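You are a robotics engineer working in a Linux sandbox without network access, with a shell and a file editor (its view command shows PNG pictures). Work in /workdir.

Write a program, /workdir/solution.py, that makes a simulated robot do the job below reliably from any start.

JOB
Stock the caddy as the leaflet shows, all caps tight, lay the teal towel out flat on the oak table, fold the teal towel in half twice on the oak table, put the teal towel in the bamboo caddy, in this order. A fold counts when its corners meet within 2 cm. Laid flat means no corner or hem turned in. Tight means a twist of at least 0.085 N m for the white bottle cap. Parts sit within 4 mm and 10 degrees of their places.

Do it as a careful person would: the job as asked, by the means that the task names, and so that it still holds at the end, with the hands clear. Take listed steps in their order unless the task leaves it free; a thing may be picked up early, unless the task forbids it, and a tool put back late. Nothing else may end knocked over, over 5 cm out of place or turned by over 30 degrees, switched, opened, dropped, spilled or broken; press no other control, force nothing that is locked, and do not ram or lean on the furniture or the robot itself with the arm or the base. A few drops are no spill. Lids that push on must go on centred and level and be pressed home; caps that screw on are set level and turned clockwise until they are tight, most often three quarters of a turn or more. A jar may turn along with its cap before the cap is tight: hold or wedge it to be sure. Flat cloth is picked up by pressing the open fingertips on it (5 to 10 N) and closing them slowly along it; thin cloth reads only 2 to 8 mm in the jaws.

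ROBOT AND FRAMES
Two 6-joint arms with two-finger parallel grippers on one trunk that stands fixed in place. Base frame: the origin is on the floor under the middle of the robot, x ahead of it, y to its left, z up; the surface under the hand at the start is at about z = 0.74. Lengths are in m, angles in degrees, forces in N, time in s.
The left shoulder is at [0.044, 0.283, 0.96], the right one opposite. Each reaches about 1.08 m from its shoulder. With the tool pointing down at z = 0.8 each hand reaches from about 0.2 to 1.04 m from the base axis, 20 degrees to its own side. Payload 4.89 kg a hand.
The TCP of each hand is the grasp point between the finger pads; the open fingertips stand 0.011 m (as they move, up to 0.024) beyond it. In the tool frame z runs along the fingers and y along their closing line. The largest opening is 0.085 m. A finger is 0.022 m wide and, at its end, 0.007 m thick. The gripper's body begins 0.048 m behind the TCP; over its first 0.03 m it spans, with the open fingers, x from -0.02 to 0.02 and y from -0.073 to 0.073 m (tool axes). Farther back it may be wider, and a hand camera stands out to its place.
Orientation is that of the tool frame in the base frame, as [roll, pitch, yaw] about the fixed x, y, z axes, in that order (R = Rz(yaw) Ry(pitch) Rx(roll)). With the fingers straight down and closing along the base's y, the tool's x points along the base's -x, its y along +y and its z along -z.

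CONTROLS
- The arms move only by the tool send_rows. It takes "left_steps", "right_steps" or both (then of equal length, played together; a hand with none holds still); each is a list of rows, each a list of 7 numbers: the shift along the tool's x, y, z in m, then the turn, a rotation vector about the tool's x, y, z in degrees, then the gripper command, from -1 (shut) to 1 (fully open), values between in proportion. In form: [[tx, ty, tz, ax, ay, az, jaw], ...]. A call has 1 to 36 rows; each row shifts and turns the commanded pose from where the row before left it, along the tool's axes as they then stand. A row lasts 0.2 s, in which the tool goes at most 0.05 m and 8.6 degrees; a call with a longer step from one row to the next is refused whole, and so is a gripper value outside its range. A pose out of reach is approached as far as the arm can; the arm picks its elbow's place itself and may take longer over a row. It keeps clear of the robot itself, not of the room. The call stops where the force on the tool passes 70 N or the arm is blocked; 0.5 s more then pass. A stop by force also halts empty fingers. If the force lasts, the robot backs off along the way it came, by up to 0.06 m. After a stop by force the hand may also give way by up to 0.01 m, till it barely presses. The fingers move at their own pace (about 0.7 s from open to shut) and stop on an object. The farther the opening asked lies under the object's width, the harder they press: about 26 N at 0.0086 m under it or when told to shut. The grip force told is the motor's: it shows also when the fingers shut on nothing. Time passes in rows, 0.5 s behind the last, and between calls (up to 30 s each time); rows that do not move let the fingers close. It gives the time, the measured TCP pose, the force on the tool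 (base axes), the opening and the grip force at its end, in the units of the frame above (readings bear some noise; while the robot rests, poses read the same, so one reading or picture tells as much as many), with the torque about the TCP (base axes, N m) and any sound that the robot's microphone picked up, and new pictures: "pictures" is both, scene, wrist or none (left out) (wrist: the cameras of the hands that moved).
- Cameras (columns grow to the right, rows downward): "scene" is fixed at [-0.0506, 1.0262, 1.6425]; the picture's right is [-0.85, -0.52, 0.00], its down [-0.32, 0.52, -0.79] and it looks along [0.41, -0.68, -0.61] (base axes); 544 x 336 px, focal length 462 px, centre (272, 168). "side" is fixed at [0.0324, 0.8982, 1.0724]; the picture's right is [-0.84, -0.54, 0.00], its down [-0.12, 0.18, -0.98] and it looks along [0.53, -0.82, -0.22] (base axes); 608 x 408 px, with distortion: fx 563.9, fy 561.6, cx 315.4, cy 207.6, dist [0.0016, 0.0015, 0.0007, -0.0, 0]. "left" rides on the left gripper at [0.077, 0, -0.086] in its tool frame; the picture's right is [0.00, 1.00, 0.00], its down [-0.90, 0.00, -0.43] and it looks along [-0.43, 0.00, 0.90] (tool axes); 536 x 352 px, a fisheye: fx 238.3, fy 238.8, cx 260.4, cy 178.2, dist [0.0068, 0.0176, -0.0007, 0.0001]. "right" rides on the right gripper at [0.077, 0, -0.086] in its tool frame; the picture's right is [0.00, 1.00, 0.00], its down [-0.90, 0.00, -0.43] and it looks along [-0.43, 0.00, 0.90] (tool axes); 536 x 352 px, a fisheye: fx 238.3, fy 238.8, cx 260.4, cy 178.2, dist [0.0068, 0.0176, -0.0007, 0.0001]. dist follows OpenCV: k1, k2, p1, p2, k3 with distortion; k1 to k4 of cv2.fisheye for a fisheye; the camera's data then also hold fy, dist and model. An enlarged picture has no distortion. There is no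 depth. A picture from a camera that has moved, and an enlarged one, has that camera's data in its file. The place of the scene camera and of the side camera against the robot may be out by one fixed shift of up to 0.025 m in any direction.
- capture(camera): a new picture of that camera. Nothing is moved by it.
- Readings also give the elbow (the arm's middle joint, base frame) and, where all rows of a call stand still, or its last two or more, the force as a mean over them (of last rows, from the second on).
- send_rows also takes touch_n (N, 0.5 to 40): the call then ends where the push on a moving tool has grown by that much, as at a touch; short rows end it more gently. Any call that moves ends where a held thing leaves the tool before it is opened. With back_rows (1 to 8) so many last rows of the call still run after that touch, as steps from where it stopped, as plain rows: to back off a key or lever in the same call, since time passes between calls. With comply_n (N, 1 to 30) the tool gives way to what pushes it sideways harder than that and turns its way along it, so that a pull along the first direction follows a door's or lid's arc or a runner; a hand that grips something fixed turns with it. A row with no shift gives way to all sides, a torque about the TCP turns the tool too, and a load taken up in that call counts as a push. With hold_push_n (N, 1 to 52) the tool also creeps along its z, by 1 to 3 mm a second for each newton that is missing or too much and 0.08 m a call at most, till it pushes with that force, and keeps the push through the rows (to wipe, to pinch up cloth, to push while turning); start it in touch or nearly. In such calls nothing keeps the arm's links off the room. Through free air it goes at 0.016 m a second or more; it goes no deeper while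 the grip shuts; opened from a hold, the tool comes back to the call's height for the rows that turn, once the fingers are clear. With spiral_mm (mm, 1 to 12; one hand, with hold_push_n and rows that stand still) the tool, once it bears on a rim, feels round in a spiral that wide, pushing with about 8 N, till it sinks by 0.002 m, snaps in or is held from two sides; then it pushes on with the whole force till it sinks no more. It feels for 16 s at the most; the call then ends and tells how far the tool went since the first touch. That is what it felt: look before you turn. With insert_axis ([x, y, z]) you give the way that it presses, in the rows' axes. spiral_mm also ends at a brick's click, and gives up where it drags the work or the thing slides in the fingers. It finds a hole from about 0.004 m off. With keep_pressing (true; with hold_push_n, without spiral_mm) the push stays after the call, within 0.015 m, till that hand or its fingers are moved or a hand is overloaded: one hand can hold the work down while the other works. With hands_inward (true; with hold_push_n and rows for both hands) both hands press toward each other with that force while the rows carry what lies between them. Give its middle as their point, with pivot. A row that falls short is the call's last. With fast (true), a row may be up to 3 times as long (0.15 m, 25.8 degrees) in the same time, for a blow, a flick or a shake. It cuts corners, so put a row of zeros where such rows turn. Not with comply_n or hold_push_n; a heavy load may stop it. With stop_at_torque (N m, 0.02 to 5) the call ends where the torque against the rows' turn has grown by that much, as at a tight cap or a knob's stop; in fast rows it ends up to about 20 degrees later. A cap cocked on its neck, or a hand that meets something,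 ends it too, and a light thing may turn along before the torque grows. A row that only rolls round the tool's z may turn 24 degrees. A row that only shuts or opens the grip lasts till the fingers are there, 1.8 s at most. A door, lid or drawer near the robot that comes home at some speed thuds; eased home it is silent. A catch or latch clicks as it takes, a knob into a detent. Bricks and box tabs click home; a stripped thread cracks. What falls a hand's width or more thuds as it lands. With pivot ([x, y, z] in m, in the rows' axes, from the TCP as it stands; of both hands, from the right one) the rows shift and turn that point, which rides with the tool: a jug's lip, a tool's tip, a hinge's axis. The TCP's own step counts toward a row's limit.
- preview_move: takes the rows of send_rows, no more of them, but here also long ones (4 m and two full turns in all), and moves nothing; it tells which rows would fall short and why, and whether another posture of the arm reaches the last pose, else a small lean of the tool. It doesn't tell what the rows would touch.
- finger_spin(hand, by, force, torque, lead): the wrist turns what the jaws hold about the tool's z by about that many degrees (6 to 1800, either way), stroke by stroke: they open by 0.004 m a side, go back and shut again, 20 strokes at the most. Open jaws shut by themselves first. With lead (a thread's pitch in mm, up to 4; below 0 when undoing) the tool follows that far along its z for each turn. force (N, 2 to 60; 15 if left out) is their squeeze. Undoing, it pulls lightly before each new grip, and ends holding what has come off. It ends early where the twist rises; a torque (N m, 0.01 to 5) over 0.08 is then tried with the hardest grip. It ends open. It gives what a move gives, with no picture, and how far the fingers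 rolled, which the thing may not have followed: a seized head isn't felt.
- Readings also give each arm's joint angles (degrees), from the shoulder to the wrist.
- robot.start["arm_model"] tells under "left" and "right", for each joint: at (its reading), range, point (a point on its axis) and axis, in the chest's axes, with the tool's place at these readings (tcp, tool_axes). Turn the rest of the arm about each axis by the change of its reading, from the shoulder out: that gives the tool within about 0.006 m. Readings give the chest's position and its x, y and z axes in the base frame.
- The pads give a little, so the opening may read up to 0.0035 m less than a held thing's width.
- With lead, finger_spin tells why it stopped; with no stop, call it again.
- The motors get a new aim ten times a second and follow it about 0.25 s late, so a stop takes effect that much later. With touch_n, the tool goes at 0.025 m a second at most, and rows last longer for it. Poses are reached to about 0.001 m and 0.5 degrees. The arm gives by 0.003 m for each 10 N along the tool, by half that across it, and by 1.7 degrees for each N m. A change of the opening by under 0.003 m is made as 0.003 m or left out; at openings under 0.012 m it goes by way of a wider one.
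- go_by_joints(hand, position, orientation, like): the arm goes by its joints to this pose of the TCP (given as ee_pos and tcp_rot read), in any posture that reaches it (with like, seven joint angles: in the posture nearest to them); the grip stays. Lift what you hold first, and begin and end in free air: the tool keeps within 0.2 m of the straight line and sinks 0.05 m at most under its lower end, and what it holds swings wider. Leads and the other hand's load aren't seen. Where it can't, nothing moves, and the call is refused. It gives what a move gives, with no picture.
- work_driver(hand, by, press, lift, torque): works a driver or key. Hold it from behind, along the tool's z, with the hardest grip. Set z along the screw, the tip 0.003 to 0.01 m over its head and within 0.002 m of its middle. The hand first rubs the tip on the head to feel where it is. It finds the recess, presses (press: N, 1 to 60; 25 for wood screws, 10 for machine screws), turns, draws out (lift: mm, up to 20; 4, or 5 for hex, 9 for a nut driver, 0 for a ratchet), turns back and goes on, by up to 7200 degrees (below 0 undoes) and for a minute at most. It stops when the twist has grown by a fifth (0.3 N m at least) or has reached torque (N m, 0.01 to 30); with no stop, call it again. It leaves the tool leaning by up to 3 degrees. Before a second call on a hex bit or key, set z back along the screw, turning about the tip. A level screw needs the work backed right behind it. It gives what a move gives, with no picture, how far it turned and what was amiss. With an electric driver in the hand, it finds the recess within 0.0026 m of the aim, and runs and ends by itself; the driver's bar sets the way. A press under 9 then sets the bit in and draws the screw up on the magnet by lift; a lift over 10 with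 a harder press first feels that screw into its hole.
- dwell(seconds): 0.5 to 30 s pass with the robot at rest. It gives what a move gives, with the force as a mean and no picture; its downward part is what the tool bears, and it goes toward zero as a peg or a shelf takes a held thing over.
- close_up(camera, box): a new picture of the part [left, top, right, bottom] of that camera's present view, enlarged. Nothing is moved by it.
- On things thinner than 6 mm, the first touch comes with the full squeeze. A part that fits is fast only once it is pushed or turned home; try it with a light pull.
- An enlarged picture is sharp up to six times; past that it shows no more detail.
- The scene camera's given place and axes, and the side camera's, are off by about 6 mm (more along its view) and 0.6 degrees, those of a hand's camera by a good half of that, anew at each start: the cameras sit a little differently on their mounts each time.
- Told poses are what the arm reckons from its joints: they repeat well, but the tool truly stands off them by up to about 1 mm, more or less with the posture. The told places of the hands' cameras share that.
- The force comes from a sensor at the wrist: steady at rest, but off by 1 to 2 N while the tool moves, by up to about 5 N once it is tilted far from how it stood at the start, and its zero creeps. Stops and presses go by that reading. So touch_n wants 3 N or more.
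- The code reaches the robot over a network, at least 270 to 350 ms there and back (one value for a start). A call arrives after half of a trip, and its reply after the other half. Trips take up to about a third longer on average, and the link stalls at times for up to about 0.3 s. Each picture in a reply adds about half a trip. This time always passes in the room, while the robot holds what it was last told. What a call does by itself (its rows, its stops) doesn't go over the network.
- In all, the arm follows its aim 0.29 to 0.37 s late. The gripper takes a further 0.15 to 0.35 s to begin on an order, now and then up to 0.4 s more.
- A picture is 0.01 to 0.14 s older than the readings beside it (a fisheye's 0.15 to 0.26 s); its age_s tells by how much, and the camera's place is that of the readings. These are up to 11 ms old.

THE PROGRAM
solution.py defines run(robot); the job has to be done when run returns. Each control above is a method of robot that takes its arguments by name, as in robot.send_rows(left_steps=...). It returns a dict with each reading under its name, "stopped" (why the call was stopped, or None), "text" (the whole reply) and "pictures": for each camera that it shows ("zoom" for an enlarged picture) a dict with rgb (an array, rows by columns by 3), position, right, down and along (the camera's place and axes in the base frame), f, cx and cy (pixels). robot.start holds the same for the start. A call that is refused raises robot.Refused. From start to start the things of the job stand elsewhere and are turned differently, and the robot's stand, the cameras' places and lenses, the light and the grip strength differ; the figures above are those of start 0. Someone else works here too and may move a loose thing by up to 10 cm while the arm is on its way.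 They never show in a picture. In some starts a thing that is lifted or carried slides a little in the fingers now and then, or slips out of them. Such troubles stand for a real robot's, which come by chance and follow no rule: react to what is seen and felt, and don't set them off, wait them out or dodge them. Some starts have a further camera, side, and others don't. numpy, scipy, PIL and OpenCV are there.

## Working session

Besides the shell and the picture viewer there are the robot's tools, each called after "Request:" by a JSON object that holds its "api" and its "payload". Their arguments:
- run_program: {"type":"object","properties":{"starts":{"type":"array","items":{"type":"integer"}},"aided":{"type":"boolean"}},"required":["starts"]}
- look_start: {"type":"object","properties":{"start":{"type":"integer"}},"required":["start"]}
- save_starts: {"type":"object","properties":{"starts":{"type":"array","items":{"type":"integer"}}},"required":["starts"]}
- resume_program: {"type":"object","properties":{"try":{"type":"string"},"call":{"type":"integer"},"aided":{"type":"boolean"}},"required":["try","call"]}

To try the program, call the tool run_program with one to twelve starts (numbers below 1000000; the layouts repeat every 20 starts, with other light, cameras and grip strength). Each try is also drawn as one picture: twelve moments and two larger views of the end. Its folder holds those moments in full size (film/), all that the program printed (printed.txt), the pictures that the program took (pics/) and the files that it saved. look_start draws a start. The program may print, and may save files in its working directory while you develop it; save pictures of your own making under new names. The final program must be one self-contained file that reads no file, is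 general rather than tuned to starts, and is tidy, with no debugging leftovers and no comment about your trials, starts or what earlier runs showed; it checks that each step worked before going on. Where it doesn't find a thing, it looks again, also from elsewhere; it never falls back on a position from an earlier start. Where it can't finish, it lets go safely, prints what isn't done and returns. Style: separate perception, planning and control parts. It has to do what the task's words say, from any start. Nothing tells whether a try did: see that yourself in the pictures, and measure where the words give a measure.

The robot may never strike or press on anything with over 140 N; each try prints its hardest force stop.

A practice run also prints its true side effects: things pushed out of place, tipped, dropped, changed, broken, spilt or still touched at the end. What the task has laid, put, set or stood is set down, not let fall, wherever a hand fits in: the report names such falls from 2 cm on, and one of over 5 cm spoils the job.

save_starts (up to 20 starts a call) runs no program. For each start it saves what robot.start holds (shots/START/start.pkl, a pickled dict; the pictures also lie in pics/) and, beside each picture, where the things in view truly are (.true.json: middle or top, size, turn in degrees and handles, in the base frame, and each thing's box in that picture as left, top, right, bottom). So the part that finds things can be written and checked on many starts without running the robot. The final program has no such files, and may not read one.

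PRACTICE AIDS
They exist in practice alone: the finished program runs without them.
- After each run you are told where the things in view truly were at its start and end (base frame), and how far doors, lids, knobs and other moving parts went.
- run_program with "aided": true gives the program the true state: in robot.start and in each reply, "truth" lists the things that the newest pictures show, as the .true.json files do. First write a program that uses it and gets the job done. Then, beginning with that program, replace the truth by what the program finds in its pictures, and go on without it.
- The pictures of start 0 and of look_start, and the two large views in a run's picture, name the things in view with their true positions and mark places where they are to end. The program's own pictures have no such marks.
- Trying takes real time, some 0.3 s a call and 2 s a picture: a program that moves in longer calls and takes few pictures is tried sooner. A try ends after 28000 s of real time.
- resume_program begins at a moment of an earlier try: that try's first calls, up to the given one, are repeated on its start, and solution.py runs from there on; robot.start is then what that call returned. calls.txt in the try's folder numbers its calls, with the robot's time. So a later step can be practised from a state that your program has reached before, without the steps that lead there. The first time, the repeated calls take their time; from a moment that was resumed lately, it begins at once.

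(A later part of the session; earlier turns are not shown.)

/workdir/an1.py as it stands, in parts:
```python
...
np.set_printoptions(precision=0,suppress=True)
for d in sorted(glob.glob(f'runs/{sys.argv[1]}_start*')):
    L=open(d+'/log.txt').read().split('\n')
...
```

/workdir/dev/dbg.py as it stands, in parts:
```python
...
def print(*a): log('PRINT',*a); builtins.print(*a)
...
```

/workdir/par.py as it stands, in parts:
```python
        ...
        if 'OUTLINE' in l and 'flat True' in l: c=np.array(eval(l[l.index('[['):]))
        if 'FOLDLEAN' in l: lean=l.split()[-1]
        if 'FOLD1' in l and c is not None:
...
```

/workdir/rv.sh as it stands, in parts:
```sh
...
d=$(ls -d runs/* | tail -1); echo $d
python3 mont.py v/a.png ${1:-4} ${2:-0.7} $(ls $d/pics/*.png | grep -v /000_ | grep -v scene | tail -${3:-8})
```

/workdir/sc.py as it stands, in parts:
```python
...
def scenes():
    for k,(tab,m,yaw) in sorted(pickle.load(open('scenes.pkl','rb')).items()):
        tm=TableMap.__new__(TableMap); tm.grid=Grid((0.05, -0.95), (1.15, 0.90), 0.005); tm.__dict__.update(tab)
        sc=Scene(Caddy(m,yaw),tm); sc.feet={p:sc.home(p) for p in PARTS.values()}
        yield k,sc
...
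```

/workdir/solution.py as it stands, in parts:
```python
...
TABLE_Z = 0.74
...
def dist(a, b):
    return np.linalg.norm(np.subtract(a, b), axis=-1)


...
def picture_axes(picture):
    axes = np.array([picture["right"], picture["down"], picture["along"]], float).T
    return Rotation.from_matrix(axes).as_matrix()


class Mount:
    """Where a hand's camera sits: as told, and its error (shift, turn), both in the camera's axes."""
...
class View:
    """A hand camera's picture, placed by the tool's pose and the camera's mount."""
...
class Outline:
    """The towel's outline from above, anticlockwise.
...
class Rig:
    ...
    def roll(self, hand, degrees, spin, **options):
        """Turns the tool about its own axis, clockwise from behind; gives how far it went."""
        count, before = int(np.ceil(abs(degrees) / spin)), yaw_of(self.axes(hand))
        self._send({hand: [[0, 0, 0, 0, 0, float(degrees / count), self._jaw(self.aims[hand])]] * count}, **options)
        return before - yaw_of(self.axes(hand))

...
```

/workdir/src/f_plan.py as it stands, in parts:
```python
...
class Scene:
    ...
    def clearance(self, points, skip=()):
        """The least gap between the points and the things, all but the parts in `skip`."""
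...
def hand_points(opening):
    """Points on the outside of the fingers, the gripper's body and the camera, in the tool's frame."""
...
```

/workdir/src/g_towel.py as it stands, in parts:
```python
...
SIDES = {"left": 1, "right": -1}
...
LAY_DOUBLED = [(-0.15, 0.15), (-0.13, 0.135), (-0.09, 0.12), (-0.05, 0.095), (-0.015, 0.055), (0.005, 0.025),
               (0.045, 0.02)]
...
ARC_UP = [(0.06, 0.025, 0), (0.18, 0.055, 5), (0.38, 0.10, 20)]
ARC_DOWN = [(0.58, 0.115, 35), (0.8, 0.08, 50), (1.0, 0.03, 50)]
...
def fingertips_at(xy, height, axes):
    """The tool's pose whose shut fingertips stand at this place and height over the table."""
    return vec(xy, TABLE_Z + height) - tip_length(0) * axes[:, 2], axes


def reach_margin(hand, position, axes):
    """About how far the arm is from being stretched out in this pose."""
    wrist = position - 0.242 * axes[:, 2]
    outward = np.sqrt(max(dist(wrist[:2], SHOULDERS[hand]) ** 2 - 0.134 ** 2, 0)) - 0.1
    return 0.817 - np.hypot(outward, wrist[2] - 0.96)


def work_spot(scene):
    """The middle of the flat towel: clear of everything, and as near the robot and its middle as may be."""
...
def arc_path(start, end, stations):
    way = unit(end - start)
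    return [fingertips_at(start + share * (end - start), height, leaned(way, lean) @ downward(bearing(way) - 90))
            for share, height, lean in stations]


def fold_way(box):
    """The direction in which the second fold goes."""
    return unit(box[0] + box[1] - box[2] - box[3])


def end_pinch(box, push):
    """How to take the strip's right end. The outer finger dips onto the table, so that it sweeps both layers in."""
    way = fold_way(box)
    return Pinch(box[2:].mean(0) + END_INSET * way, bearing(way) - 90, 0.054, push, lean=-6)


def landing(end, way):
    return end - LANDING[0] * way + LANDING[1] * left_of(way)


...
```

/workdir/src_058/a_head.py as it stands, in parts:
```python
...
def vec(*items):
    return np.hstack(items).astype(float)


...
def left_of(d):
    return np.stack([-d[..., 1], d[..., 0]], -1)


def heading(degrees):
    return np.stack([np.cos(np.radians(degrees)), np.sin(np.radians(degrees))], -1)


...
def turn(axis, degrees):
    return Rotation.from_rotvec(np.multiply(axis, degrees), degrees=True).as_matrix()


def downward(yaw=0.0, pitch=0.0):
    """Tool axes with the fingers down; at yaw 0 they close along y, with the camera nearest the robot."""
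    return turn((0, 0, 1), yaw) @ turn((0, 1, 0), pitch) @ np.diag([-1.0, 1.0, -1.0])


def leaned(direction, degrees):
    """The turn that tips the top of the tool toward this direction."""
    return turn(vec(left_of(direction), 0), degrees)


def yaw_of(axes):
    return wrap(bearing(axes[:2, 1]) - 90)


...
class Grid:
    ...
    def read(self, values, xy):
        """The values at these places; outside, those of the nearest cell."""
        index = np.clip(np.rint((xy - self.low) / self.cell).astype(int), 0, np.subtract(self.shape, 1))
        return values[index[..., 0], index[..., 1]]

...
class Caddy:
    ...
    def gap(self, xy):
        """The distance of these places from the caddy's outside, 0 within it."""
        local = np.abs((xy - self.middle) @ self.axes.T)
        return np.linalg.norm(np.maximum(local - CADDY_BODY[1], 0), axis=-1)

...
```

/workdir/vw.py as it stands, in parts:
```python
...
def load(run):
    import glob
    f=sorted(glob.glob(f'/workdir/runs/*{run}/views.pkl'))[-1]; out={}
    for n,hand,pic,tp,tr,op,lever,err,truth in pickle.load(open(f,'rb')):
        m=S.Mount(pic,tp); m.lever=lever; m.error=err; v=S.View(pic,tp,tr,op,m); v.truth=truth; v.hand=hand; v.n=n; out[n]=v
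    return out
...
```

```bash
cd /workdir && cat dev/exp.py; for r in 051 052 053 054; do echo "== $r"; cat runs/${r}_*/printed.txt | cut -c1-150 | head -60; done
```

```text
def run(robot):
    x=F(robot); ST=[(a-0.04,h) for a,h in LAY_DOUBLED[:-1]+[(0.055,0.025),(0.06,0.02)]]
    print(x.fold1(show=True,twist=17,lean=(45,45),stations=ST)); print('t17 lean45 nodrag',x.strip(True)); x.rest()
== 051
   hang L [-26,8,-6] R [-12,2,0] at [[-81,141],[-96,-148]]
   low L [-17,7,8] R [-11,2,6] at [[-61,145],[-64,-149]]
base L [-17,6,8] R [-11,2,6] at [[-61,145],[-64,-149]]
 wipe 3 [24] L [-17,6,8] R [-11,2,6] at [[-61,145],[-64,-149]]
 wipe 6 [13] L [-17,6,8] R [-11,2,6] at [[-61,145],[-64,-149]]
 wipe 3 [20,24] L [-17,6,8] R [-11,2,6] at [[-61,145],[-64,-149]]
unfold failed [0.0105, 0.0091]
== 052
   hang L [-27,13,6] R [-10,6,14] at [[-94,139],[-97,-152]]
   low L [-6,9,8] R [1,7,6] at [[-34,142],[-39,-153]]
Traceback (most recent call last):
  File "solution.py", line 1984, in run
    print(x.fold1(show=True,twist=22,lean=(45,45),stations=DRAG)); print('t22 lean45 drag',x.strip(True))
          ~~~~~~~^^^^^^^^^^^^^^^^^^^^^^^^^^^^^^^^^^^^^^^^^^^^^^^
  File "solution.py", line 1956, in fold1
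    s.let_go(SIDES)
    ~~~~~~~~^^^^^^^
  File "solution.py", line 1691, in let_go
    rig.move({hand: [(rig.position(hand) - 0.07 * rig.axes(hand)[:, 2], None)] for hand in hands})
    ~~~~~~~~^^^^^^^^^^^^^^^^^^^^^^^^^^^^^^^^^^^^^^^^^^^^^^^^^^^^^^^^^^^^^^^^^^^^^^^^^^^^^^^^^^^^^^
  File "solution.py", line 1149, in move
    raise Setback(self.stopped or "a pose was out of reach")
<run_path>.Setback: a pose was out of reach
== 053
   hang L [-33,16,7] R [-37,8,8] at [[-141,138],[-143,-153]]
   low L [-6,13,9] R [-9,9,6] at [[-84,139],[-79,-155]]
[0.0035, 0.0038]
t22 lean45/25 drag L [-5,14,9] R [-9,9,6] at [[-84,139],[-79,-155]]
fold2 spread 17 [[-4,12,7],[1,4,12],[5,-2,17]] box [140,150,147,145] r0.009
  4 layers True 0.0178
moved spread 20 [[-1,18,6],[0,7,12],[11,2,18]] box [142,152,141,146] r0.011
== 054
   hang L [-30,10,7] R [-34,2,15] at [[-129,140],[-141,-150]]
   low L [-8,9,9] R [-3,4,6] at [[-105,142],[-110,-150]]
[0.0038, 0.0038]
t17 lean45 nodrag L [-7,9,9] R [-3,4,6] at [[-105,142],[-110,-150]]
Traceback (most recent call last):
  File "solution.py", line 1997, in run
    print(x.fold1(show=True,twist=17,lean=(45,45),stations=ST)); print('t17 lean45 nodrag',x.strip(True)); x.rest()
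                                                                                                           ~~~~~~^^
  File "solution.py", line 1992, in rest
    s.place=s.true()[:,:2].mean(0)+vec(0.07,0); s.fold_second(); s.move_square(s.square('fold2')); s.square('moved')
                                                                               ~~~~~~~~^^^^^^^^^
  File "solution.py", line 1982, in square
    o=s.look(0.27,0.02); b=o.box(vec(0,1)); c=s.true(keep=keep)[np.array(s.id)[[0,1,3,2]]]; way=fold_way(b)
  File "solution.py", line 1625, in look
    rig.travel({hand: (over, downward()), other: (aside, downward(45 * SIDES[hand]))}, opening=0.085, settle=1)
    ~~~~~~~~~~^^^^^^^^^^^^^^^^^^^^^^^^^^^^^^^^^^^^^^^^^^^^^^^^^^^^^^^^^^^^^^^^^^^^^^^^^^^^^^^^^^^^^^^^^^^^^^^^^
  File "solution.py", line 1180, in travel
    self.move({hand: [self.raised(hand, TRAVEL_Z)] for hand in goals})
    ~~~~~~~~~^^^^^^^^^^^^^^^^^^^^^^^^^^^^^^^^^^^^^^^^^^^^^^^^^^^^^^^^^
  File "solution.py", line 1149, in move
    raise Setback(self.stopped or "a pose was out of reach")
<run_path>.Setback: a pose was out of reach
```

```bash
cd /workdir && for r in 055 058; do for d in runs/${r}_start*; do grep -E "FOLDLEAN|FOLD1 |FOLD2 |STOW " $d/log.txt | sed -E 's/ +/ /g; s/box.*//; s/spread //' | tr '\n' ' ' | sed -E 's/FOLDLEAN/\n/g' | grep -v '^ *$'; done; done | sort -n | cut -c1-170; cat sc.py
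```

```text
 20  FOLD1 L [-9,7,4] R [-5,7,7]   FOLD2 10/19 [[-8,6,4],[-8,4,11],[-6,-3,18]]   STOW 14/21 [[-12,7,3],[-13,5,11],[-10,-6,17]]  
 20  FOLD1 L [6,20,4] R [-8,21,3]   FOLD2 20/26 [[6,19,1],[4,11,17],[13,13,19]]   STOW 18/29 [[-1,15,1],[3,11,19],[6,-2,23]]  
 25  FOLD1 L [-11,8,4] R [-4,5,4]   FOLD2 14/20 [[-11,8,4],[-7,8,13],[-6,-1,19]]   STOW 15/19 [[-6,11,5],[-6,14,11],[-2,1,18]]  
 25  FOLD1 L [-13,5,3] R [-8,7,6]   FOLD2 14/20 [[-13,5,3],[-11,4,11],[-8,-3,18]]   STOW 13/18 [[-9,9,4],[-8,9,10],[-2,0,18]]  
 30  FOLD1 L [-12,5,6] R [-10,2,5]   FOLD2 15/22 [[-13,5,6],[-12,7,12],[-8,-7,19]]   STOW 19/24 [[-18,0,3],[-19,1,9],[-12,-10,18]]  
 35  FOLD1 L [-4,5,11] R [-2,5,6]   FOLD2 15/23 [[-6,5,7],[-10,3,13],[-13,-7,18]]   STOW 14/19 [[0,11,7],[-4,12,13],[-5,-2,18]]  
 35  FOLD1 L [-6,11,8] R [-7,7,6]   FOLD2 14/19 [[-7,10,5],[-7,12,10],[-6,7,17]]   STOW 16/17 [[1,15,7],[-9,3,12],[0,3,17]]  
 35  FOLD1 L [4,5,4] R [-1,5,7]   FOLD2 13/18 [[4,4,4],[3,7,10],[-3,-5,17]]   STOW 11/18 [[3,1,5],[4,7,11],[4,-4,17]]  
 40  FOLD1 L [5,18,2] R [-14,18,1]   FOLD2 26/33 [[4,19,2],[7,15,14],[16,21,19]]   STOW 22/27 [[0,22,1],[2,15,13],[11,17,18]]  
 45  FOLD1 L [-4,7,9] R [-2,4,6]   FOLD2 13/21 [[-4,7,5],[-9,9,11],[-12,0,17]]   STOW 13/20 [[-1,8,6],[-8,9,11],[-7,-4,18]]  
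 45  FOLD1 L [-4,9,6] R [-5,3,6]   FOLD2 14/19 [[-4,7,5],[-6,13,11],[-6,3,18]]   STOW 14/20 [[-8,8,5],[-8,11,11],[-8,-3,18]]  
 45  FOLD1 L [-5,10,10] R [0,5,6]   FOLD2 13/20 [[-4,10,5],[-10,8,11],[-11,1,17]]   STOW 14/18 [[2,9,6],[-2,14,11],[-2,1,17]]  
 45  FOLD1 L [-7,10,10] R [-6,7,6]   FOLD2 14/20 [[-7,11,5],[-11,9,11],[-9,4,17]]   STOW 18/21 [[-1,12,6],[-4,18,11],[-3,3,18]]  
 45  FOLD1 L [1,6,9] R [1,3,6]   FOLD2 65/79 [[-1,5,7],[3,10,11],[10,-55,56]]   
 45  FOLD1 L [13,17,-1] R [-1,16,6]   FOLD2 21/21 [[12,18,-1],[14,12,7],[12,8,15]]   STOW 18/25 [[4,15,2],[7,11,11],[2,-3,19]]  
 45  FOLD1 L [13,20,-1] R [-5,23,9]   
 45  FOLD1 L [15,18,-2] R [-9,19,3]   FOLD2 27/31 [[15,19,-2],[15,10,13],[24,11,15]]   STOW 18/23 [[0,18,2],[1,7,17],[7,6,21]]  
 45  FOLD1 L [2,8,5] R [4,5,6]   FOLD2 14/19 [[2,8,5],[3,9,11],[-4,-3,18]]   STOW 13/18 [[-2,4,6],[3,8,10],[-3,-4,17]]  
 45  FOLD1 L [3,7,5] R [3,5,7]   FOLD2 10/17 [[2,7,5],[4,9,11],[-1,0,17]]   STOW 15/17 [[1,11,5],[3,13,11],[-1,-1,17]]  
 45  FOLD1 L [3,9,5] R [-4,10,5]   FOLD2 19/24 [[4,8,4],[5,18,15],[3,8,18]]   STOW 12/21 [[-3,6,6],[-3,6,17],[-6,-6,19]]  
 45  FOLD1 L [4,2,8] R [4,2,4]   FOLD2 15/20 [[4,2,7],[5,7,14],[0,-7,19]]   STOW 19/22 [[9,13,6],[11,15,12],[6,2,17]]  
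 45  FOLD1 L [4,6,6] R [1,4,5]   FOLD2 11/16 [[3,6,5],[1,8,11],[-3,-2,16]]   STOW 11/17 [[5,4,5],[4,8,11],[1,-3,17]]  
 45  FOLD1 L [4,9,4] R [-2,9,6]   FOLD2 10/21 [[4,9,4],[4,7,11],[3,4,20]]   STOW 10/19 [[5,6,3],[-2,3,11],[-1,-2,19]]  
 45  FOLD1 L [5,6,5] R [-3,7,7]   FOLD2 59/77 [[5,7,5],[3,9,10],[13,-49,58]]   
from dd import *
def scenes():
    for k,(tab,m,yaw) in sorted(pickle.load(open('scenes.pkl','rb')).items()):
        tm=TableMap.__new__(TableMap); tm.grid=Grid((0.05, -0.95), (1.15, 0.90), 0.005); tm.__dict__.update(tab)
        sc=Scene(Caddy(m,yaw),tm); sc.feet={p:sc.home(p) for p in PARTS.values()}
        yield k,sc
if __name__=='__main__':
    from mont import mont
    ims=[];lab=[]
    for k,sc in scenes():
        g=sc.table.grid; im=np.full(g.shape+(3,),200,np.uint8); im[sc.table.edge_gap<=0]=90; m=sc.table.thing_gap<=0
        im[m]=np.c_[np.zeros(m.sum()),np.zeros(m.sum()),np.clip((sc.table.heights[m]-TABLE_Z)*2500,0,255)]
        im[sc.caddy.gap(g.xy)==0]=(60,160,220)
        for p,f in sc.others(): im[dist(g.xy,f[:2])<p.radius]=(255,0,0)
        s=work_spot(sc); q=np.abs(g.xy-s).max(-1); im[(q<0.153)&(q>0.144)]=(0,150,0)
        ims.append(np.ascontiguousarray(im[10:200,20:-50][::-1,::-1])); lab.append(str(k))
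    mont(ims,5,'v/m.png',1,lab)
```

```bash
cd /workdir && cat > sc3.py <<'EOF'
from sc import *
def clear(sc,poses,op):
    out=[]
    for (p0,a0),(p1,a1) in zip(poses,poses[1:]):
        for t in np.linspace(0,1,3):
            a=a0@turn(Rotation.from_matrix(a0.T@a1).as_rotvec(degrees=True),t)
            out.append(sc.clearance(p0+t*(p1-p0)+hand_points(op)@a.T))
    return 1000*min(out)
def letgo(pose,back):
    p,a=pose; q=p-back*a[:,2]; return [pose,(q,a),(q+vec(0,0,0.06),downward(yaw_of(a)))]
def path(s,yaw,lean,span=0.256):
    w=heading(yaw)
    return {h:[fingertips_at(s+a*w+side*span/2*left_of(w),z,leaned(w,lean)@downward(yaw-90*side)) for a,z in LAY_DOUBLED] for h,side in SIDES.items()}
def judge(sc,s,yaw,lean):
    P=path(s,yaw,lean); w=heading(yaw); v=left_of(w); g=sc.table.grid
    reach=min(reach_margin(h,p-b*a[:,2]+vec(0,0,0.1),a)-0.035+b for h in SIDES for p,a in P[h][-1:] for b in(0,0.035))
    if reach<0: return None
    foot=np.array([s+a*w+b*v for a in(-0.14,-0.05,0.06) for b in np.linspace(-0.15,0.15,7)])
    edge=g.read(sc.table.edge_gap,foot).min(); gap=min(g.read(sc.table.thing_gap,foot).min(),sc.caddy.gap(foot).min())
    if edge<0.005 or gap<0.03: return None
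    lay=min(clear(sc,P[h][-2:]+letgo(P[h][-1],0.03),0.03) for h in SIDES)
    if lay<12: return None
    box=s-0.012*w+np.array([[.075,.15],[-.075,.15],[-.075,-.15],[.075,-.15]])@np.array([w,v]); ep=end_pinch(box,8); way=fold_way(box)
    arc=arc_path(ep.point,landing(box[:2].mean(0)-0.016*way,way),ARC_UP+ARC_DOWN)
    a=clear(sc,arc[-3:]+letgo(arc[-1],0.07),0.025)
    if a<18: return None
    return round(1000*reach),round(1000*edge),round(1000*gap),round(lay),round(a)
for k,sc in scenes():
    s=work_spot(sc); out=[]
    for yaws in([0],[0,10,20,30]):
      for lean in(50,45,40,35,30):
        C=sorted(((dx,dy,yaw) for dx in np.arange(0,-0.101,-0.01) for dy in np.arange(-0.06,0.061,0.02) for yaw in yaws),key=lambda c:np.hypot(c[0],c[1])+c[2]/300)
        r=next(((c,j) for c in C if (j:=judge(sc,s+c[:2],c[2],lean))),None)
        if r: out.append('lean %d d(%.2f,%.2f) yaw %d %s'%(lean,*r[0],r[1])); break
    print(k,s,' | '.join(out),flush=True)
EOF
export OMP_NUM_THREADS=1 OPENBLAS_NUM_THREADS=1; time python3 sc3.py
```

```text
0 [ 0.5 -0.2] lean 50 d(0.00,-0.04) yaw 0 (19, 163, 125, 26, 45) | lean 50 d(0.00,-0.04) yaw 0 (19, 163, 125, 26, 45)
1 [ 0.5  -0.26] lean 50 d(-0.05,-0.06) yaw 0 (4, 88, 75, 40, 64) | lean 50 d(-0.05,-0.06) yaw 0 (4, 88, 75, 40, 64)
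2 [ 0.505 -0.2  ] lean 50 d(0.00,-0.02) yaw 0 (27, 154, 80, 42, 50) | lean 50 d(0.00,-0.02) yaw 0 (27, 154, 80, 42, 50)
3 [ 0.555 -0.15 ] lean 50 d(0.00,-0.04) yaw 0 (3, 194, 80, 40, 60) | lean 50 d(0.00,-0.04) yaw 0 (3, 194, 80, 40, 60)
4 [ 0.505 -0.32 ] lean 50 d(-0.04,0.02) yaw 0 (7, 100, 40, 13, 20) | lean 50 d(-0.01,0.00) yaw 10 (18, 144, 45, 18, 37)
5 [ 0.505 -0.25 ] lean 50 d(-0.02,0.00) yaw 0 (24, 128, 60, 14, 55) | lean 50 d(-0.02,0.00) yaw 0 (24, 128, 60, 14, 55)
6 [ 0.495 -0.315] lean 50 d(-0.04,0.00) yaw 0 (4, 107, 70, 21, 91) | lean 50 d(-0.04,0.00) yaw 0 (4, 107, 70, 21, 91)
7 [ 0.5  -0.25] lean 50 d(0.00,0.00) yaw 0 (13, 143, 120, 35, 22) | lean 50 d(0.00,0.00) yaw 0 (13, 143, 120, 35, 22)
8 [ 0.51 -0.25] lean 50 d(-0.02,-0.02) yaw 0 (8, 134, 60, 26, 61) | lean 50 d(-0.02,-0.02) yaw 0 (8, 134, 60, 26, 61)
9 [ 0.5 -0.1] lean 50 d(0.00,0.00) yaw 0 (97, 123, 120, 57, 22) | lean 50 d(0.00,0.00) yaw 0 (97, 123, 120, 57, 22)
10 [ 0.605 -0.25 ] lean 45 d(-0.05,0.04) yaw 0 (3, 192, 30, 22, 30) | lean 50 d(-0.03,0.02) yaw 10 (8, 227, 46, 20, 45)
11 [ 0.555 -0.25 ] lean 50 d(-0.03,0.02) yaw 0 (5, 169, 50, 18, 43) | lean 50 d(-0.03,0.02) yaw 0 (5, 169, 50, 18, 43)
12 [ 0.5   -0.165] lean 50 d(0.00,0.00) yaw 0 (63, 178, 122, 26, 61) | lean 50 d(0.00,0.00) yaw 0 (63, 178, 122, 26, 61)
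13 [ 0.505 -0.15 ] lean 50 d(0.00,0.00) yaw 0 (67, 157, 80, 45, 42) | lean 50 d(0.00,0.00) yaw 0 (67, 157, 80, 45, 42)
14 [ 0.5   -0.345] lean 50 d(-0.05,0.02) yaw 0 (1, 133, 62, 35, 22) | lean 50 d(-0.01,0.00) yaw 10 (5, 162, 70, 40, 43)
15 [ 0.5 -0.2] lean 50 d(0.00,-0.02) yaw 0 (31, 161, 125, 29, 32) | lean 50 d(0.00,-0.02) yaw 0 (31, 161, 125, 29, 32)
16 [ 0.495 -0.25 ] lean 50 d(-0.08,0.00) yaw 0 (78, 99, 40, 13, 55) | lean 50 d(-0.08,0.00) yaw 0 (78, 99, 40, 13, 55)
17 [ 0.5  -0.33] lean 50 d(-0.06,0.00) yaw 0 (5, 118, 75, 32, 28) | lean 50 d(0.00,0.00) yaw 10 (8, 168, 85, 32, 37)
18 [ 0.505 -0.15 ] lean 50 d(0.00,-0.02) yaw 0 (56, 162, 80, 26, 50) | lean 50 d(0.00,-0.02) yaw 0 (56, 162, 80, 26, 50)
19 [ 0.5   -0.245] lean 50 d(0.00,0.00) yaw 0 (16, 158, 77, 21, 30) | lean 50 d(0.00,0.00) yaw 0 (16, 158, 77, 21, 30)
real	0m5.016s
user	0m4.519s
sys	0m0.167s
```

```bash
cd /workdir && grep -hE "FOLD1 " runs/055_start*/log.txt runs/036_start*/log.txt | sed -E 's/ +/ /g' | cut -c1-100; ls runs/059_start103/pics | tail -12; tail -62 runs/059_start103/calls.txt | cut -c1-100 | grep -n capture; ls runs/059_start103/pics/*.json | tail -1 | xargs cat | cut -c1-600; cat lib.py | head -40
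```

```text
 FOLD1 L [13,20,-1] R [-5,23,9] box [145,316,143,301] f0.99 r0.013 NO
 FOLD1 L [2,8,5] R [4,5,6] box [144,302,144,298] f1.00 r0.012 ok
 FOLD1 L [13,17,-1] R [-1,16,6] box [146,314,142,301] f0.99 r0.013 ok
 FOLD1 L [15,18,-2] R [-9,19,3] box [145,313,142,301] f0.99 r0.009 ok
 FOLD1 L [6,20,4] R [-8,21,3] box [140,314,148,300] f0.99 r0.009 ok
 FOLD1 L [4,9,4] R [-2,9,6] box [142,307,150,299] f0.99 r0.010 ok
 FOLD1 L [5,18,2] R [-14,18,1] box [139,314,149,302] f0.99 r0.010 ok
 FOLD1 L [-11,8,4] R [-4,5,4] box [148,304,148,298] f1.00 r0.008 ok
 FOLD1 L [-6,11,8] R [-7,7,6] box [147,306,148,298] f1.00 r0.011 ok
 FOLD1 L [-7,10,10] R [-6,7,6] box [148,307,149,298] f1.00 r0.011 ok
 FOLD1 L [-5,10,10] R [0,5,6] box [149,306,146,296] f0.99 r0.009 ok
 FOLD1 L [-14,1,3] R [-6,3,9] box [150,296,150,298] fill 1.00 ok
 FOLD1 L [-9,3,4] R [-13,6,0] box [149,299,152,297] fill 1.00 ok
 FOLD1 L [-9,0,2] R [-5,2,5] box [151,299,149,294] fill 1.00 ok
 FOLD1 L [-6,4,5] R [-10,7,-1] box [147,300,152,296] fill 1.00 ok
 FOLD1 L [-6,4,6] R [-8,8,2] box [149,293,150,285] fill 1.00 ok
 FOLD1 L [-5,4,6] R [-6,6,3] box [150,291,150,286] fill 1.00 ok
 FOLD1 L [-13,5,3] R [-9,4,6] box [150,297,148,296] fill 1.00 ok
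 FOLD1 L [-13,5,4] R [-4,4,8] box [150,291,148,288] fill 1.00 ok
 FOLD1 L [-13,5,4] R [-3,2,8] box [151,293,147,285] fill 1.00 NO
 FOLD1 L [-10,5,6] R [-9,5,1] box [152,297,148,296] fill 1.00 ok
 FOLD1 L [-7,7,8] R [-9,4,2] box [149,300,149,296] fill 1.00 ok
 FOLD1 L [-6,5,8] R [-6,3,3] box [149,293,148,288] fill 1.00 ok
 FOLD1 L [-10,4,4] R [-12,3,-2] box [151,298,149,296] fill 1.00 ok
 FOLD1 L [-7,-1,8] R [-5,2,6] box [149,298,151,297] fill 1.00 ok
 FOLD1 L [-7,-1,8] R [-2,-8,6] box [150,290,149,290] fill 1.00 ok
 FOLD1 L [-7,0,8] R [-1,-10,6] box [150,290,148,289] fill 1.00 ok
 FOLD1 L [-8,3,5] R [-6,1,5] box [148,300,151,295] fill 1.00 ok
 FOLD1 L [-10,2,9] R [-8,4,3] box [149,297,151,299] fill 1.00 ok
 FOLD1 L [-7,3,11] R [-6,5,5] box [150,298,150,295] fill 1.00 ok
 FOLD1 L [-11,3,10] R [-8,1,4] box [151,299,149,296] fill 1.00 ok
 FOLD1 L [-10,1,9] R [-4,-3,5] box [152,292,149,288] fill 1.00 ok
 FOLD1 L [-11,0,9] R [-6,-5,5] box [152,290,150,288] fill 1.00 ok
 FOLD1 L [-6,1,5] R [-5,1,4] box [151,296,149,295] fill 1.00 ok
 FOLD1 L [-9,2,8] R [-10,2,4] box [149,301,150,296] fill 1.00 ok
 FOLD1 L [-10,1,8] R [-6,-3,5] box [151,293,149,289] fill 1.00 ok
 FOLD1 L [-9,1,8] R [-5,-10,4] box [151,292,150,288] fill 1.00 ok
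 FOLD1 L [-6,2,9] R [-10,3,-1] box [150,299,151,294] fill 1.00 ok
 FOLD1 L [-7,3,9] R [-8,1,4] box [151,299,149,297] fill 1.00 ok
 FOLD1 L [-12,0,1] R [-9,-1,6] box [151,298,151,292] fill 1.00 ok
 FOLD1 L [-12,-1,1] R [-7,-7,4] box [151,291,151,290] fill 1.00 ok
 FOLD1 L [-13,-1,1] R [-10,-5,2] box [150,291,152,291] fill 1.00 ok
224_right.json
224_right.png
243_right.json
243_right.png
251_right.json
251_right.png
257_right.json
257_right.png
265_left.json
265_left.png
273_left.json
273_left.png
3:175 371.0 s capture
16:188 407.9 s capture
33:205 460.3 s capture
40:212 476.1 s capture
45:217 487.0 s capture
53:225 509.2 s capture
60:232 530.1 s capture
{"position": [0.4178, 0.2299, 1.0963], "right": [-0.0046, 1.0, -0.0021], "down": [0.9031, 0.0051, 0.4292], "along": [0.4292, 0.0001, -0.9032], "f": 238.3, "cx": 260.4, "cy": 178.2, "fy": 238.8, "dist": [0.0068, 0.0176, -0.0007, 0.0001], "model": "fisheye", "age_s": 0.187}
import json,cv2,numpy as np,glob
def load(f):
    f=f[:-4] if f.endswith('.png') else f
    d=json.load(open(f+'.json')); d={k:(np.array(v) if isinstance(v,list) else v) for k,v in d.items()}
    d['rgb']=cv2.imread(f+'.png')[...,::-1].copy(); return d
```

```bash
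cd /workdir && cat > bx.py <<'EOF'
import sys,glob; from lib import *
from solution import *
np.set_printoptions(precision=0,suppress=True)
def view(f):
    p=load(f); A=picture_axes(p); C=np.array([[0,1,0],[-0.9032,0,-0.4292],[-0.4292,0,0.9032]]).T; R=A@C.T
    tp=p['position']-R@vec(0.077,0,-0.086); return View(p,tp,R,0.085,Mount(p,tp))
if __name__=='__main__':
  for d in sorted(glob.glob(f'runs/{sys.argv[1]}_start*')):
    out=[]
    for f in sorted(glob.glob(d+'/pics/*.png'))[-14:]:
        if 'left' not in f and 'right' not in f: continue
        v=view(f)
        if abs(v.tool_pos[2]-TABLE_Z-0.27)>0.005 or v.tool_rot[2,2]>-0.999: continue
        try: o=Outline(v,v.tool_pos,0.36,TABLE_Z+0.012)
        except Setback: continue
        if not o.whole or o.area<0.015: continue
        b=o.box(vec(0,1)); out.append('%s r%.3f'%(str((1000*dist(b,np.roll(b,-1,0))).round().astype(int).tolist()).replace(' ',''),o.roughness))
    print(d[-3:],*out)
EOF
export OMP_NUM_THREADS=1 OPENBLAS_NUM_THREADS=1; python3 bx.py 059
```

```text
100 [149,299,145,294] r0.013 [149,152,150,151] r0.013 [154,152,149,157] r0.009
101 [151,302,147,299] r0.011 [148,160,151,150] r0.011 [155,165,149,149] r0.012
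102 [146,297,146,292] r0.010 [142,152,148,147] r0.013 [151,162,151,151] r0.012
103 [151,306,148,303] r0.010 [149,164,151,152] r0.010 [152,160,147,151] r0.010
104 [148,299,147,298] r0.010 [149,157,148,147] r0.014 [148,157,156,146] r0.011
105 [140,300,149,295] r0.013 [138,153,150,145] r0.015 [146,299,147,293] r0.013 [151,163,146,148] r0.013 [163,160,150,151] r0.013
106 [149,297,145,294] r0.013 [146,157,148,148] r0.013 [156,162,150,152] r0.008
107 [140,296,143,293] r0.014 [145,156,145,146] r0.016 [156,158,144,152] r0.011
108 [148,298,147,293] r0.010 [153,155,148,147] r0.013 [162,163,147,154] r0.013
109 [144,298,146,292] r0.010 [145,158,148,146] r0.011 [155,163,150,154] r0.008
110 [150,302,147,299] r0.009 [149,162,151,147] r0.009 [156,165,150,145] r0.014
111 [147,299,146,295] r0.016 [149,152,150,147] r0.016 [159,154,149,158] r0.012
```

```bash
cd /workdir && cat par.py; cat dev/xs.py | head -70
```

```text
import glob,re,sys,numpy as np
for r in sys.argv[1:]:
  for d in sorted(glob.glob(f'runs/{r}_*')):
    c=None
    for l in open(d+'/log.txt'):
        if 'OUTLINE' in l and 'flat True' in l: c=np.array(eval(l[l.index('[['):]))
        if 'FOLDLEAN' in l: lean=l.split()[-1]
        if 'FOLD1' in l and c is not None:
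            o=np.argsort(-c[:,1]).reshape(2,2); ID=[int(k) for h in o for k in h[np.argsort(-c[h,0])]]
            e=c[ID[0]]+c[ID[1]]-c[ID[2]]-c[ID[3]]
            print(d[5:],ID,'par',ID[0]%2,'yaw %3.0f'%(np.degrees(np.arctan2(e[1],e[0]))-90),re.sub(' +',' ',l.strip())[:62]); c=None
np.set_printoptions(precision=0, suppress=True, linewidth=200)
mm=lambda x:str((np.array(x)*1000).round().astype(int).tolist()).replace(' ','')
class X(TowelHandler):
    def __init__(s, robot):
        s.rig = Rig(robot); s.ims = []; s.robot = robot; s.order=None
        s.true('right',False); s.place=s.c[:,:2].mean(0)+vec(0.07,-0.07); s.rng=np.random.default_rng(1)
    def true(s, hand='left', keep=True, crop=None):
        rep = s.robot.capture(camera=hand); s.rig.state.update(rep)
        if keep: s.add(rep['pictures'][hand]['rgb'][120:352,95:425])
        t = [t for t in rep['truth'] if t['name'] == 'teal towel']
        if t: s.c = np.array(t[0]['own_corners'])
        if s.order is None: s.order=np.argsort(s.c[:,2])
        return s.c[s.order]
    def add(s, rgb):
        k = min(300 / rgb.shape[1], 210 / rgb.shape[0]); im = cv2.resize(rgb, None, fx=k, fy=k, interpolation=cv2.INTER_AREA)
        s.ims.append(np.pad(im, ((0, 210 - im.shape[0]), (0, 300 - im.shape[1]), (0, 0))))
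        ims = s.ims + [s.ims[0] * 0] * (-len(s.ims) % 5)
        cv2.imwrite('x.png', np.vstack([np.hstack(ims[k:k + 5]) for k in range(0, len(ims), 5)])[..., ::-1])
    def over(s,keep=True):
        rig=s.rig; o=vec(s.place+vec(0.007,0),TABLE_Z+0.27)
        rig.travel({'left':(o,downward()),'right':(vec(0.45,-0.52,1.08),downward())},opening=0.085,settle=1)
        v=rig.look('left'); s.o=Outline(v,o,0.25,TABLE_Z+0.02); s.b=s.o.box(vec(0,1)); s.place=s.o.middle
        s.c=np.array([t for t in rig.state['truth'] if t['name']=='teal towel'][0]['own_corners']); c=s.c[s.order]; s.way=fold_way(s.b)
        if keep: p=v.project(at_height(s.b,TABLE_Z+0.015)); lo=np.maximum(p.min(0)-12,0).astype(int); hi=(p.max(0)+12).astype(int); s.add(v.picture['rgb'][lo[1]:hi[1],lo[0]:hi[0]])
        s.spread=max(dist(a[:2],b[:2]) for a in c for b in c)
        return 'spread %.0f '%(1000*s.spread)+mm(np.c_[(c[1:,:2]-c[0,:2])@np.array([-left_of(s.way),s.way]).T,c[1:,2]-c[0,2]])+' box '+mm(dist(s.b,np.roll(s.b,-1,0)))+' r%.3f'%s.o.roughness
    def rel(s,tag,keep=True):
        c=s.true(keep=keep); tip=s.rig.position('left')+tip_length(0)*s.rig.axes('left')[:,2]
        print('  ',tag,'tip z %.0f'%(1000*(tip[2]-TABLE_Z)),'corners(across,along,z over table)',mm(np.c_[(c[:,:2]-tip[:2])@np.array([-left_of(s.way),s.way]).T,c[:,2]-TABLE_Z]))
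    def transfer(s,sign,lead,across,opening,push,lean,stations,release='smooth',show=True,back=0,slide=0,top=0.08,rp=7):
        rig=s.rig; b=s.b; way=s.way; d=sign*way; m=b.mean(0); edge=(b[:2] if sign>0 else b[2:]).mean(0)
        p=edge-lead*d+across*left_of(way); yaw=bearing(way)-90
        if sign==2: sign=1; d=unit(way+left_of(way)); p=b[1]-lead*d+across*left_of(d); yaw=bearing(d)-90
        s.pinch({'left':Pinch(p,yaw,opening,push,lean)}); w=rig.width('left')
        if show: s.rel('pinched w%.4f'%w)
        goal=p+(vec(0.5,-0.08)-m)
        P=[fingertips_at(goal+a*d,z,leaned(d,l)@downward(yaw)) for a,z,l in stations]
        rig.move({'left':[rig.raised('left',TABLE_Z+0.2),(at_height(P[0][0],TABLE_Z+0.22),P[0][1])]},step=0.025,settle=1)
        if show: s.rel('hang')
        rig.move({'left':P},step=0.015)
        if show: s.rel('low')
        rig.try_move({'left':[(rig.position('left')+vec(-back*d,-0.04),None)]},touch_n=6)
        if show: s.rel('down')
        if release=='smooth':
            rig.aims['left']=top; rig._send({'left':[[0,sign*slide/8,0,0,0,0,rig._jaw(o)] for o in np.linspace(rig.width('left'),top,9)[1:]]},hold_push_n=rp)
            if show: s.rel('open')
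            rig.move({'left':[rig.raised('left',TRAVEL_Z+0.03)]},step=0.025)
        else: s.let_go(['left'],release)
        s.place=vec(0.5,-0.08); r=s.over(); print(r,'w%.4f'%w,'off',mm((s.b.mean(0)-vec(0.5,-0.08))@np.array([-left_of(way),way]).T),'turn %.0f'%wrap(bearing(s.way)-bearing(way)))
```

```bash
cd /workdir && cat > par2.py <<'EOF'
import glob,re,sys,numpy as np
rows=[]
for r in sys.argv[1:]:
  for d in sorted(glob.glob(f'runs/{r}_*')):
    c=None
    for l in open(d+'/log.txt'):
        if 'OUTLINE' in l and 'flat True' in l: c=np.array(eval(l[l.index('[['):]))
        if 'FOLDLEAN' in l: lean=l.split()[-1]
        if 'LAYERS 4' in l: w=re.search(r'\(([\d.]+),',l).group(1)
        if 'FOLD1 ' in l and c is not None:
            o=np.argsort(-c[:,1]).reshape(2,2); ID=[int(k) for h in o for k in h[np.argsort(-c[h,0])]]; f1=re.findall(r'\[[-\d,]+\]',l)[:2]
        if 'FOLD2 ' in l: f2=np.array(eval(re.search(r'\[\[.*?\]\]',l).group(0)))
        if 'STOW ' in l:
            f3=np.array(eval(re.search(r'\[\[.*?\]\]',l).group(0)))
            rows.append((ID[0]%2,d[5:].replace('_start','/'),''.join(map(str,ID)),lean,*f1,'F2',str(f2[:,:2].tolist()).replace(' ',''),'inc',str((f3-f2)[:,:2].tolist()).replace(' ',''),w,l.split()[2]))
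for r in sorted(rows): print(*r)
EOF
python3 par2.py 055 058
```

```text
0 055/20 0312 45 [2,8,5] [4,5,6] F2 [[2,8],[3,9],[-4,-3]] inc [[-4,-4],[0,-1],[1,-1]] 0.0165 13/18
0 055/25 0312 45 [4,9,4] [-2,9,6] F2 [[4,9],[4,7],[3,4]] inc [[1,-3],[-6,-4],[-4,-6]] 0.0161 10/19
0 055/30 2310 25 [-11,8,4] [-4,5,4] F2 [[-11,8],[-7,8],[-6,-1]] inc [[5,3],[1,6],[4,2]] 0.0223 15/19
0 055/31 0312 35 [-6,11,8] [-7,7,6] F2 [[-7,10],[-7,12],[-6,7]] inc [[8,5],[-2,-9],[6,-4]] 0.0199 16/17
0 055/35 0312 45 [-7,10,10] [-6,7,6] F2 [[-7,11],[-11,9],[-9,4]] inc [[6,1],[7,9],[6,-1]] 0.0212 18/21
0 055/36 0312 45 [-5,10,10] [0,5,6] F2 [[-4,10],[-10,8],[-11,1]] inc [[6,-1],[8,6],[9,0]] 0.0192 14/18
0 058/61 0312 35 [4,5,4] [-1,5,7] F2 [[4,4],[3,7],[-3,-5]] inc [[-1,-3],[1,0],[7,1]] 0.0195 11/18
0 058/64 0312 30 [-12,5,6] [-10,2,5] F2 [[-13,5],[-12,7],[-8,-7]] inc [[-5,-5],[-7,-6],[-4,-3]] 0.0164 19/24
0 058/66 0312 35 [-4,5,11] [-2,5,6] F2 [[-6,5],[-10,3],[-13,-7]] inc [[6,6],[6,9],[8,5]] 0.0175 14/19
0 058/67 0132 45 [4,2,8] [4,2,4] F2 [[4,2],[5,7],[0,-7]] inc [[5,11],[6,8],[6,9]] 0.0177 19/22
0 058/69 0312 45 [-4,7,9] [-2,4,6] F2 [[-4,7],[-9,9],[-12,0]] inc [[3,1],[1,0],[5,-4]] 0.0167 13/20
0 058/72 0312 45 [3,7,5] [3,5,7] F2 [[2,7],[4,9],[-1,0]] inc [[-1,4],[-1,4],[0,-1]] 0.0172 15/17
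0 058/73 0312 45 [4,6,6] [1,4,5] F2 [[3,6],[1,8],[-3,-2]] inc [[2,-2],[3,0],[4,-1]] 0.02 11/17
0 058/74 0312 20 [-9,7,4] [-5,7,7] F2 [[-8,6],[-8,4],[-6,-3]] inc [[-4,1],[-5,1],[-4,-3]] 0.0172 14/21
0 058/77 0312 25 [-13,5,3] [-8,7,6] F2 [[-13,5],[-11,4],[-8,-3]] inc [[4,4],[3,5],[6,3]] 0.018 13/18
0 058/79 0312 45 [-4,9,6] [-5,3,6] F2 [[-4,7],[-6,13],[-6,3]] inc [[-4,1],[-2,-2],[-2,-6]] 0.0159 14/20
1 055/22 3201 45 [13,17,-1] [-1,16,6] F2 [[12,18],[14,12],[12,8]] inc [[-8,-3],[-7,-1],[-10,-11]] 0.0187 18/25
1 055/23 1023 45 [15,18,-2] [-9,19,3] F2 [[15,19],[15,10],[24,11]] inc [[-15,-1],[-14,-3],[-17,-5]] 0.0164 18/23
1 055/24 3201 20 [6,20,4] [-8,21,3] F2 [[6,19],[4,11],[13,13]] inc [[-7,-4],[-1,0],[-7,-15]] 0.0176 18/29
1 055/26 3201 40 [5,18,2] [-14,18,1] F2 [[4,19],[7,15],[16,21]] inc [[-4,3],[-5,0],[-5,-4]] 0.0189 22/27
1 058/63 1023 45 [3,9,5] [-4,10,5] F2 [[4,8],[5,18],[3,8]] inc [[-7,-2],[-8,-12],[-9,-14]] 0.0192 12/21
```

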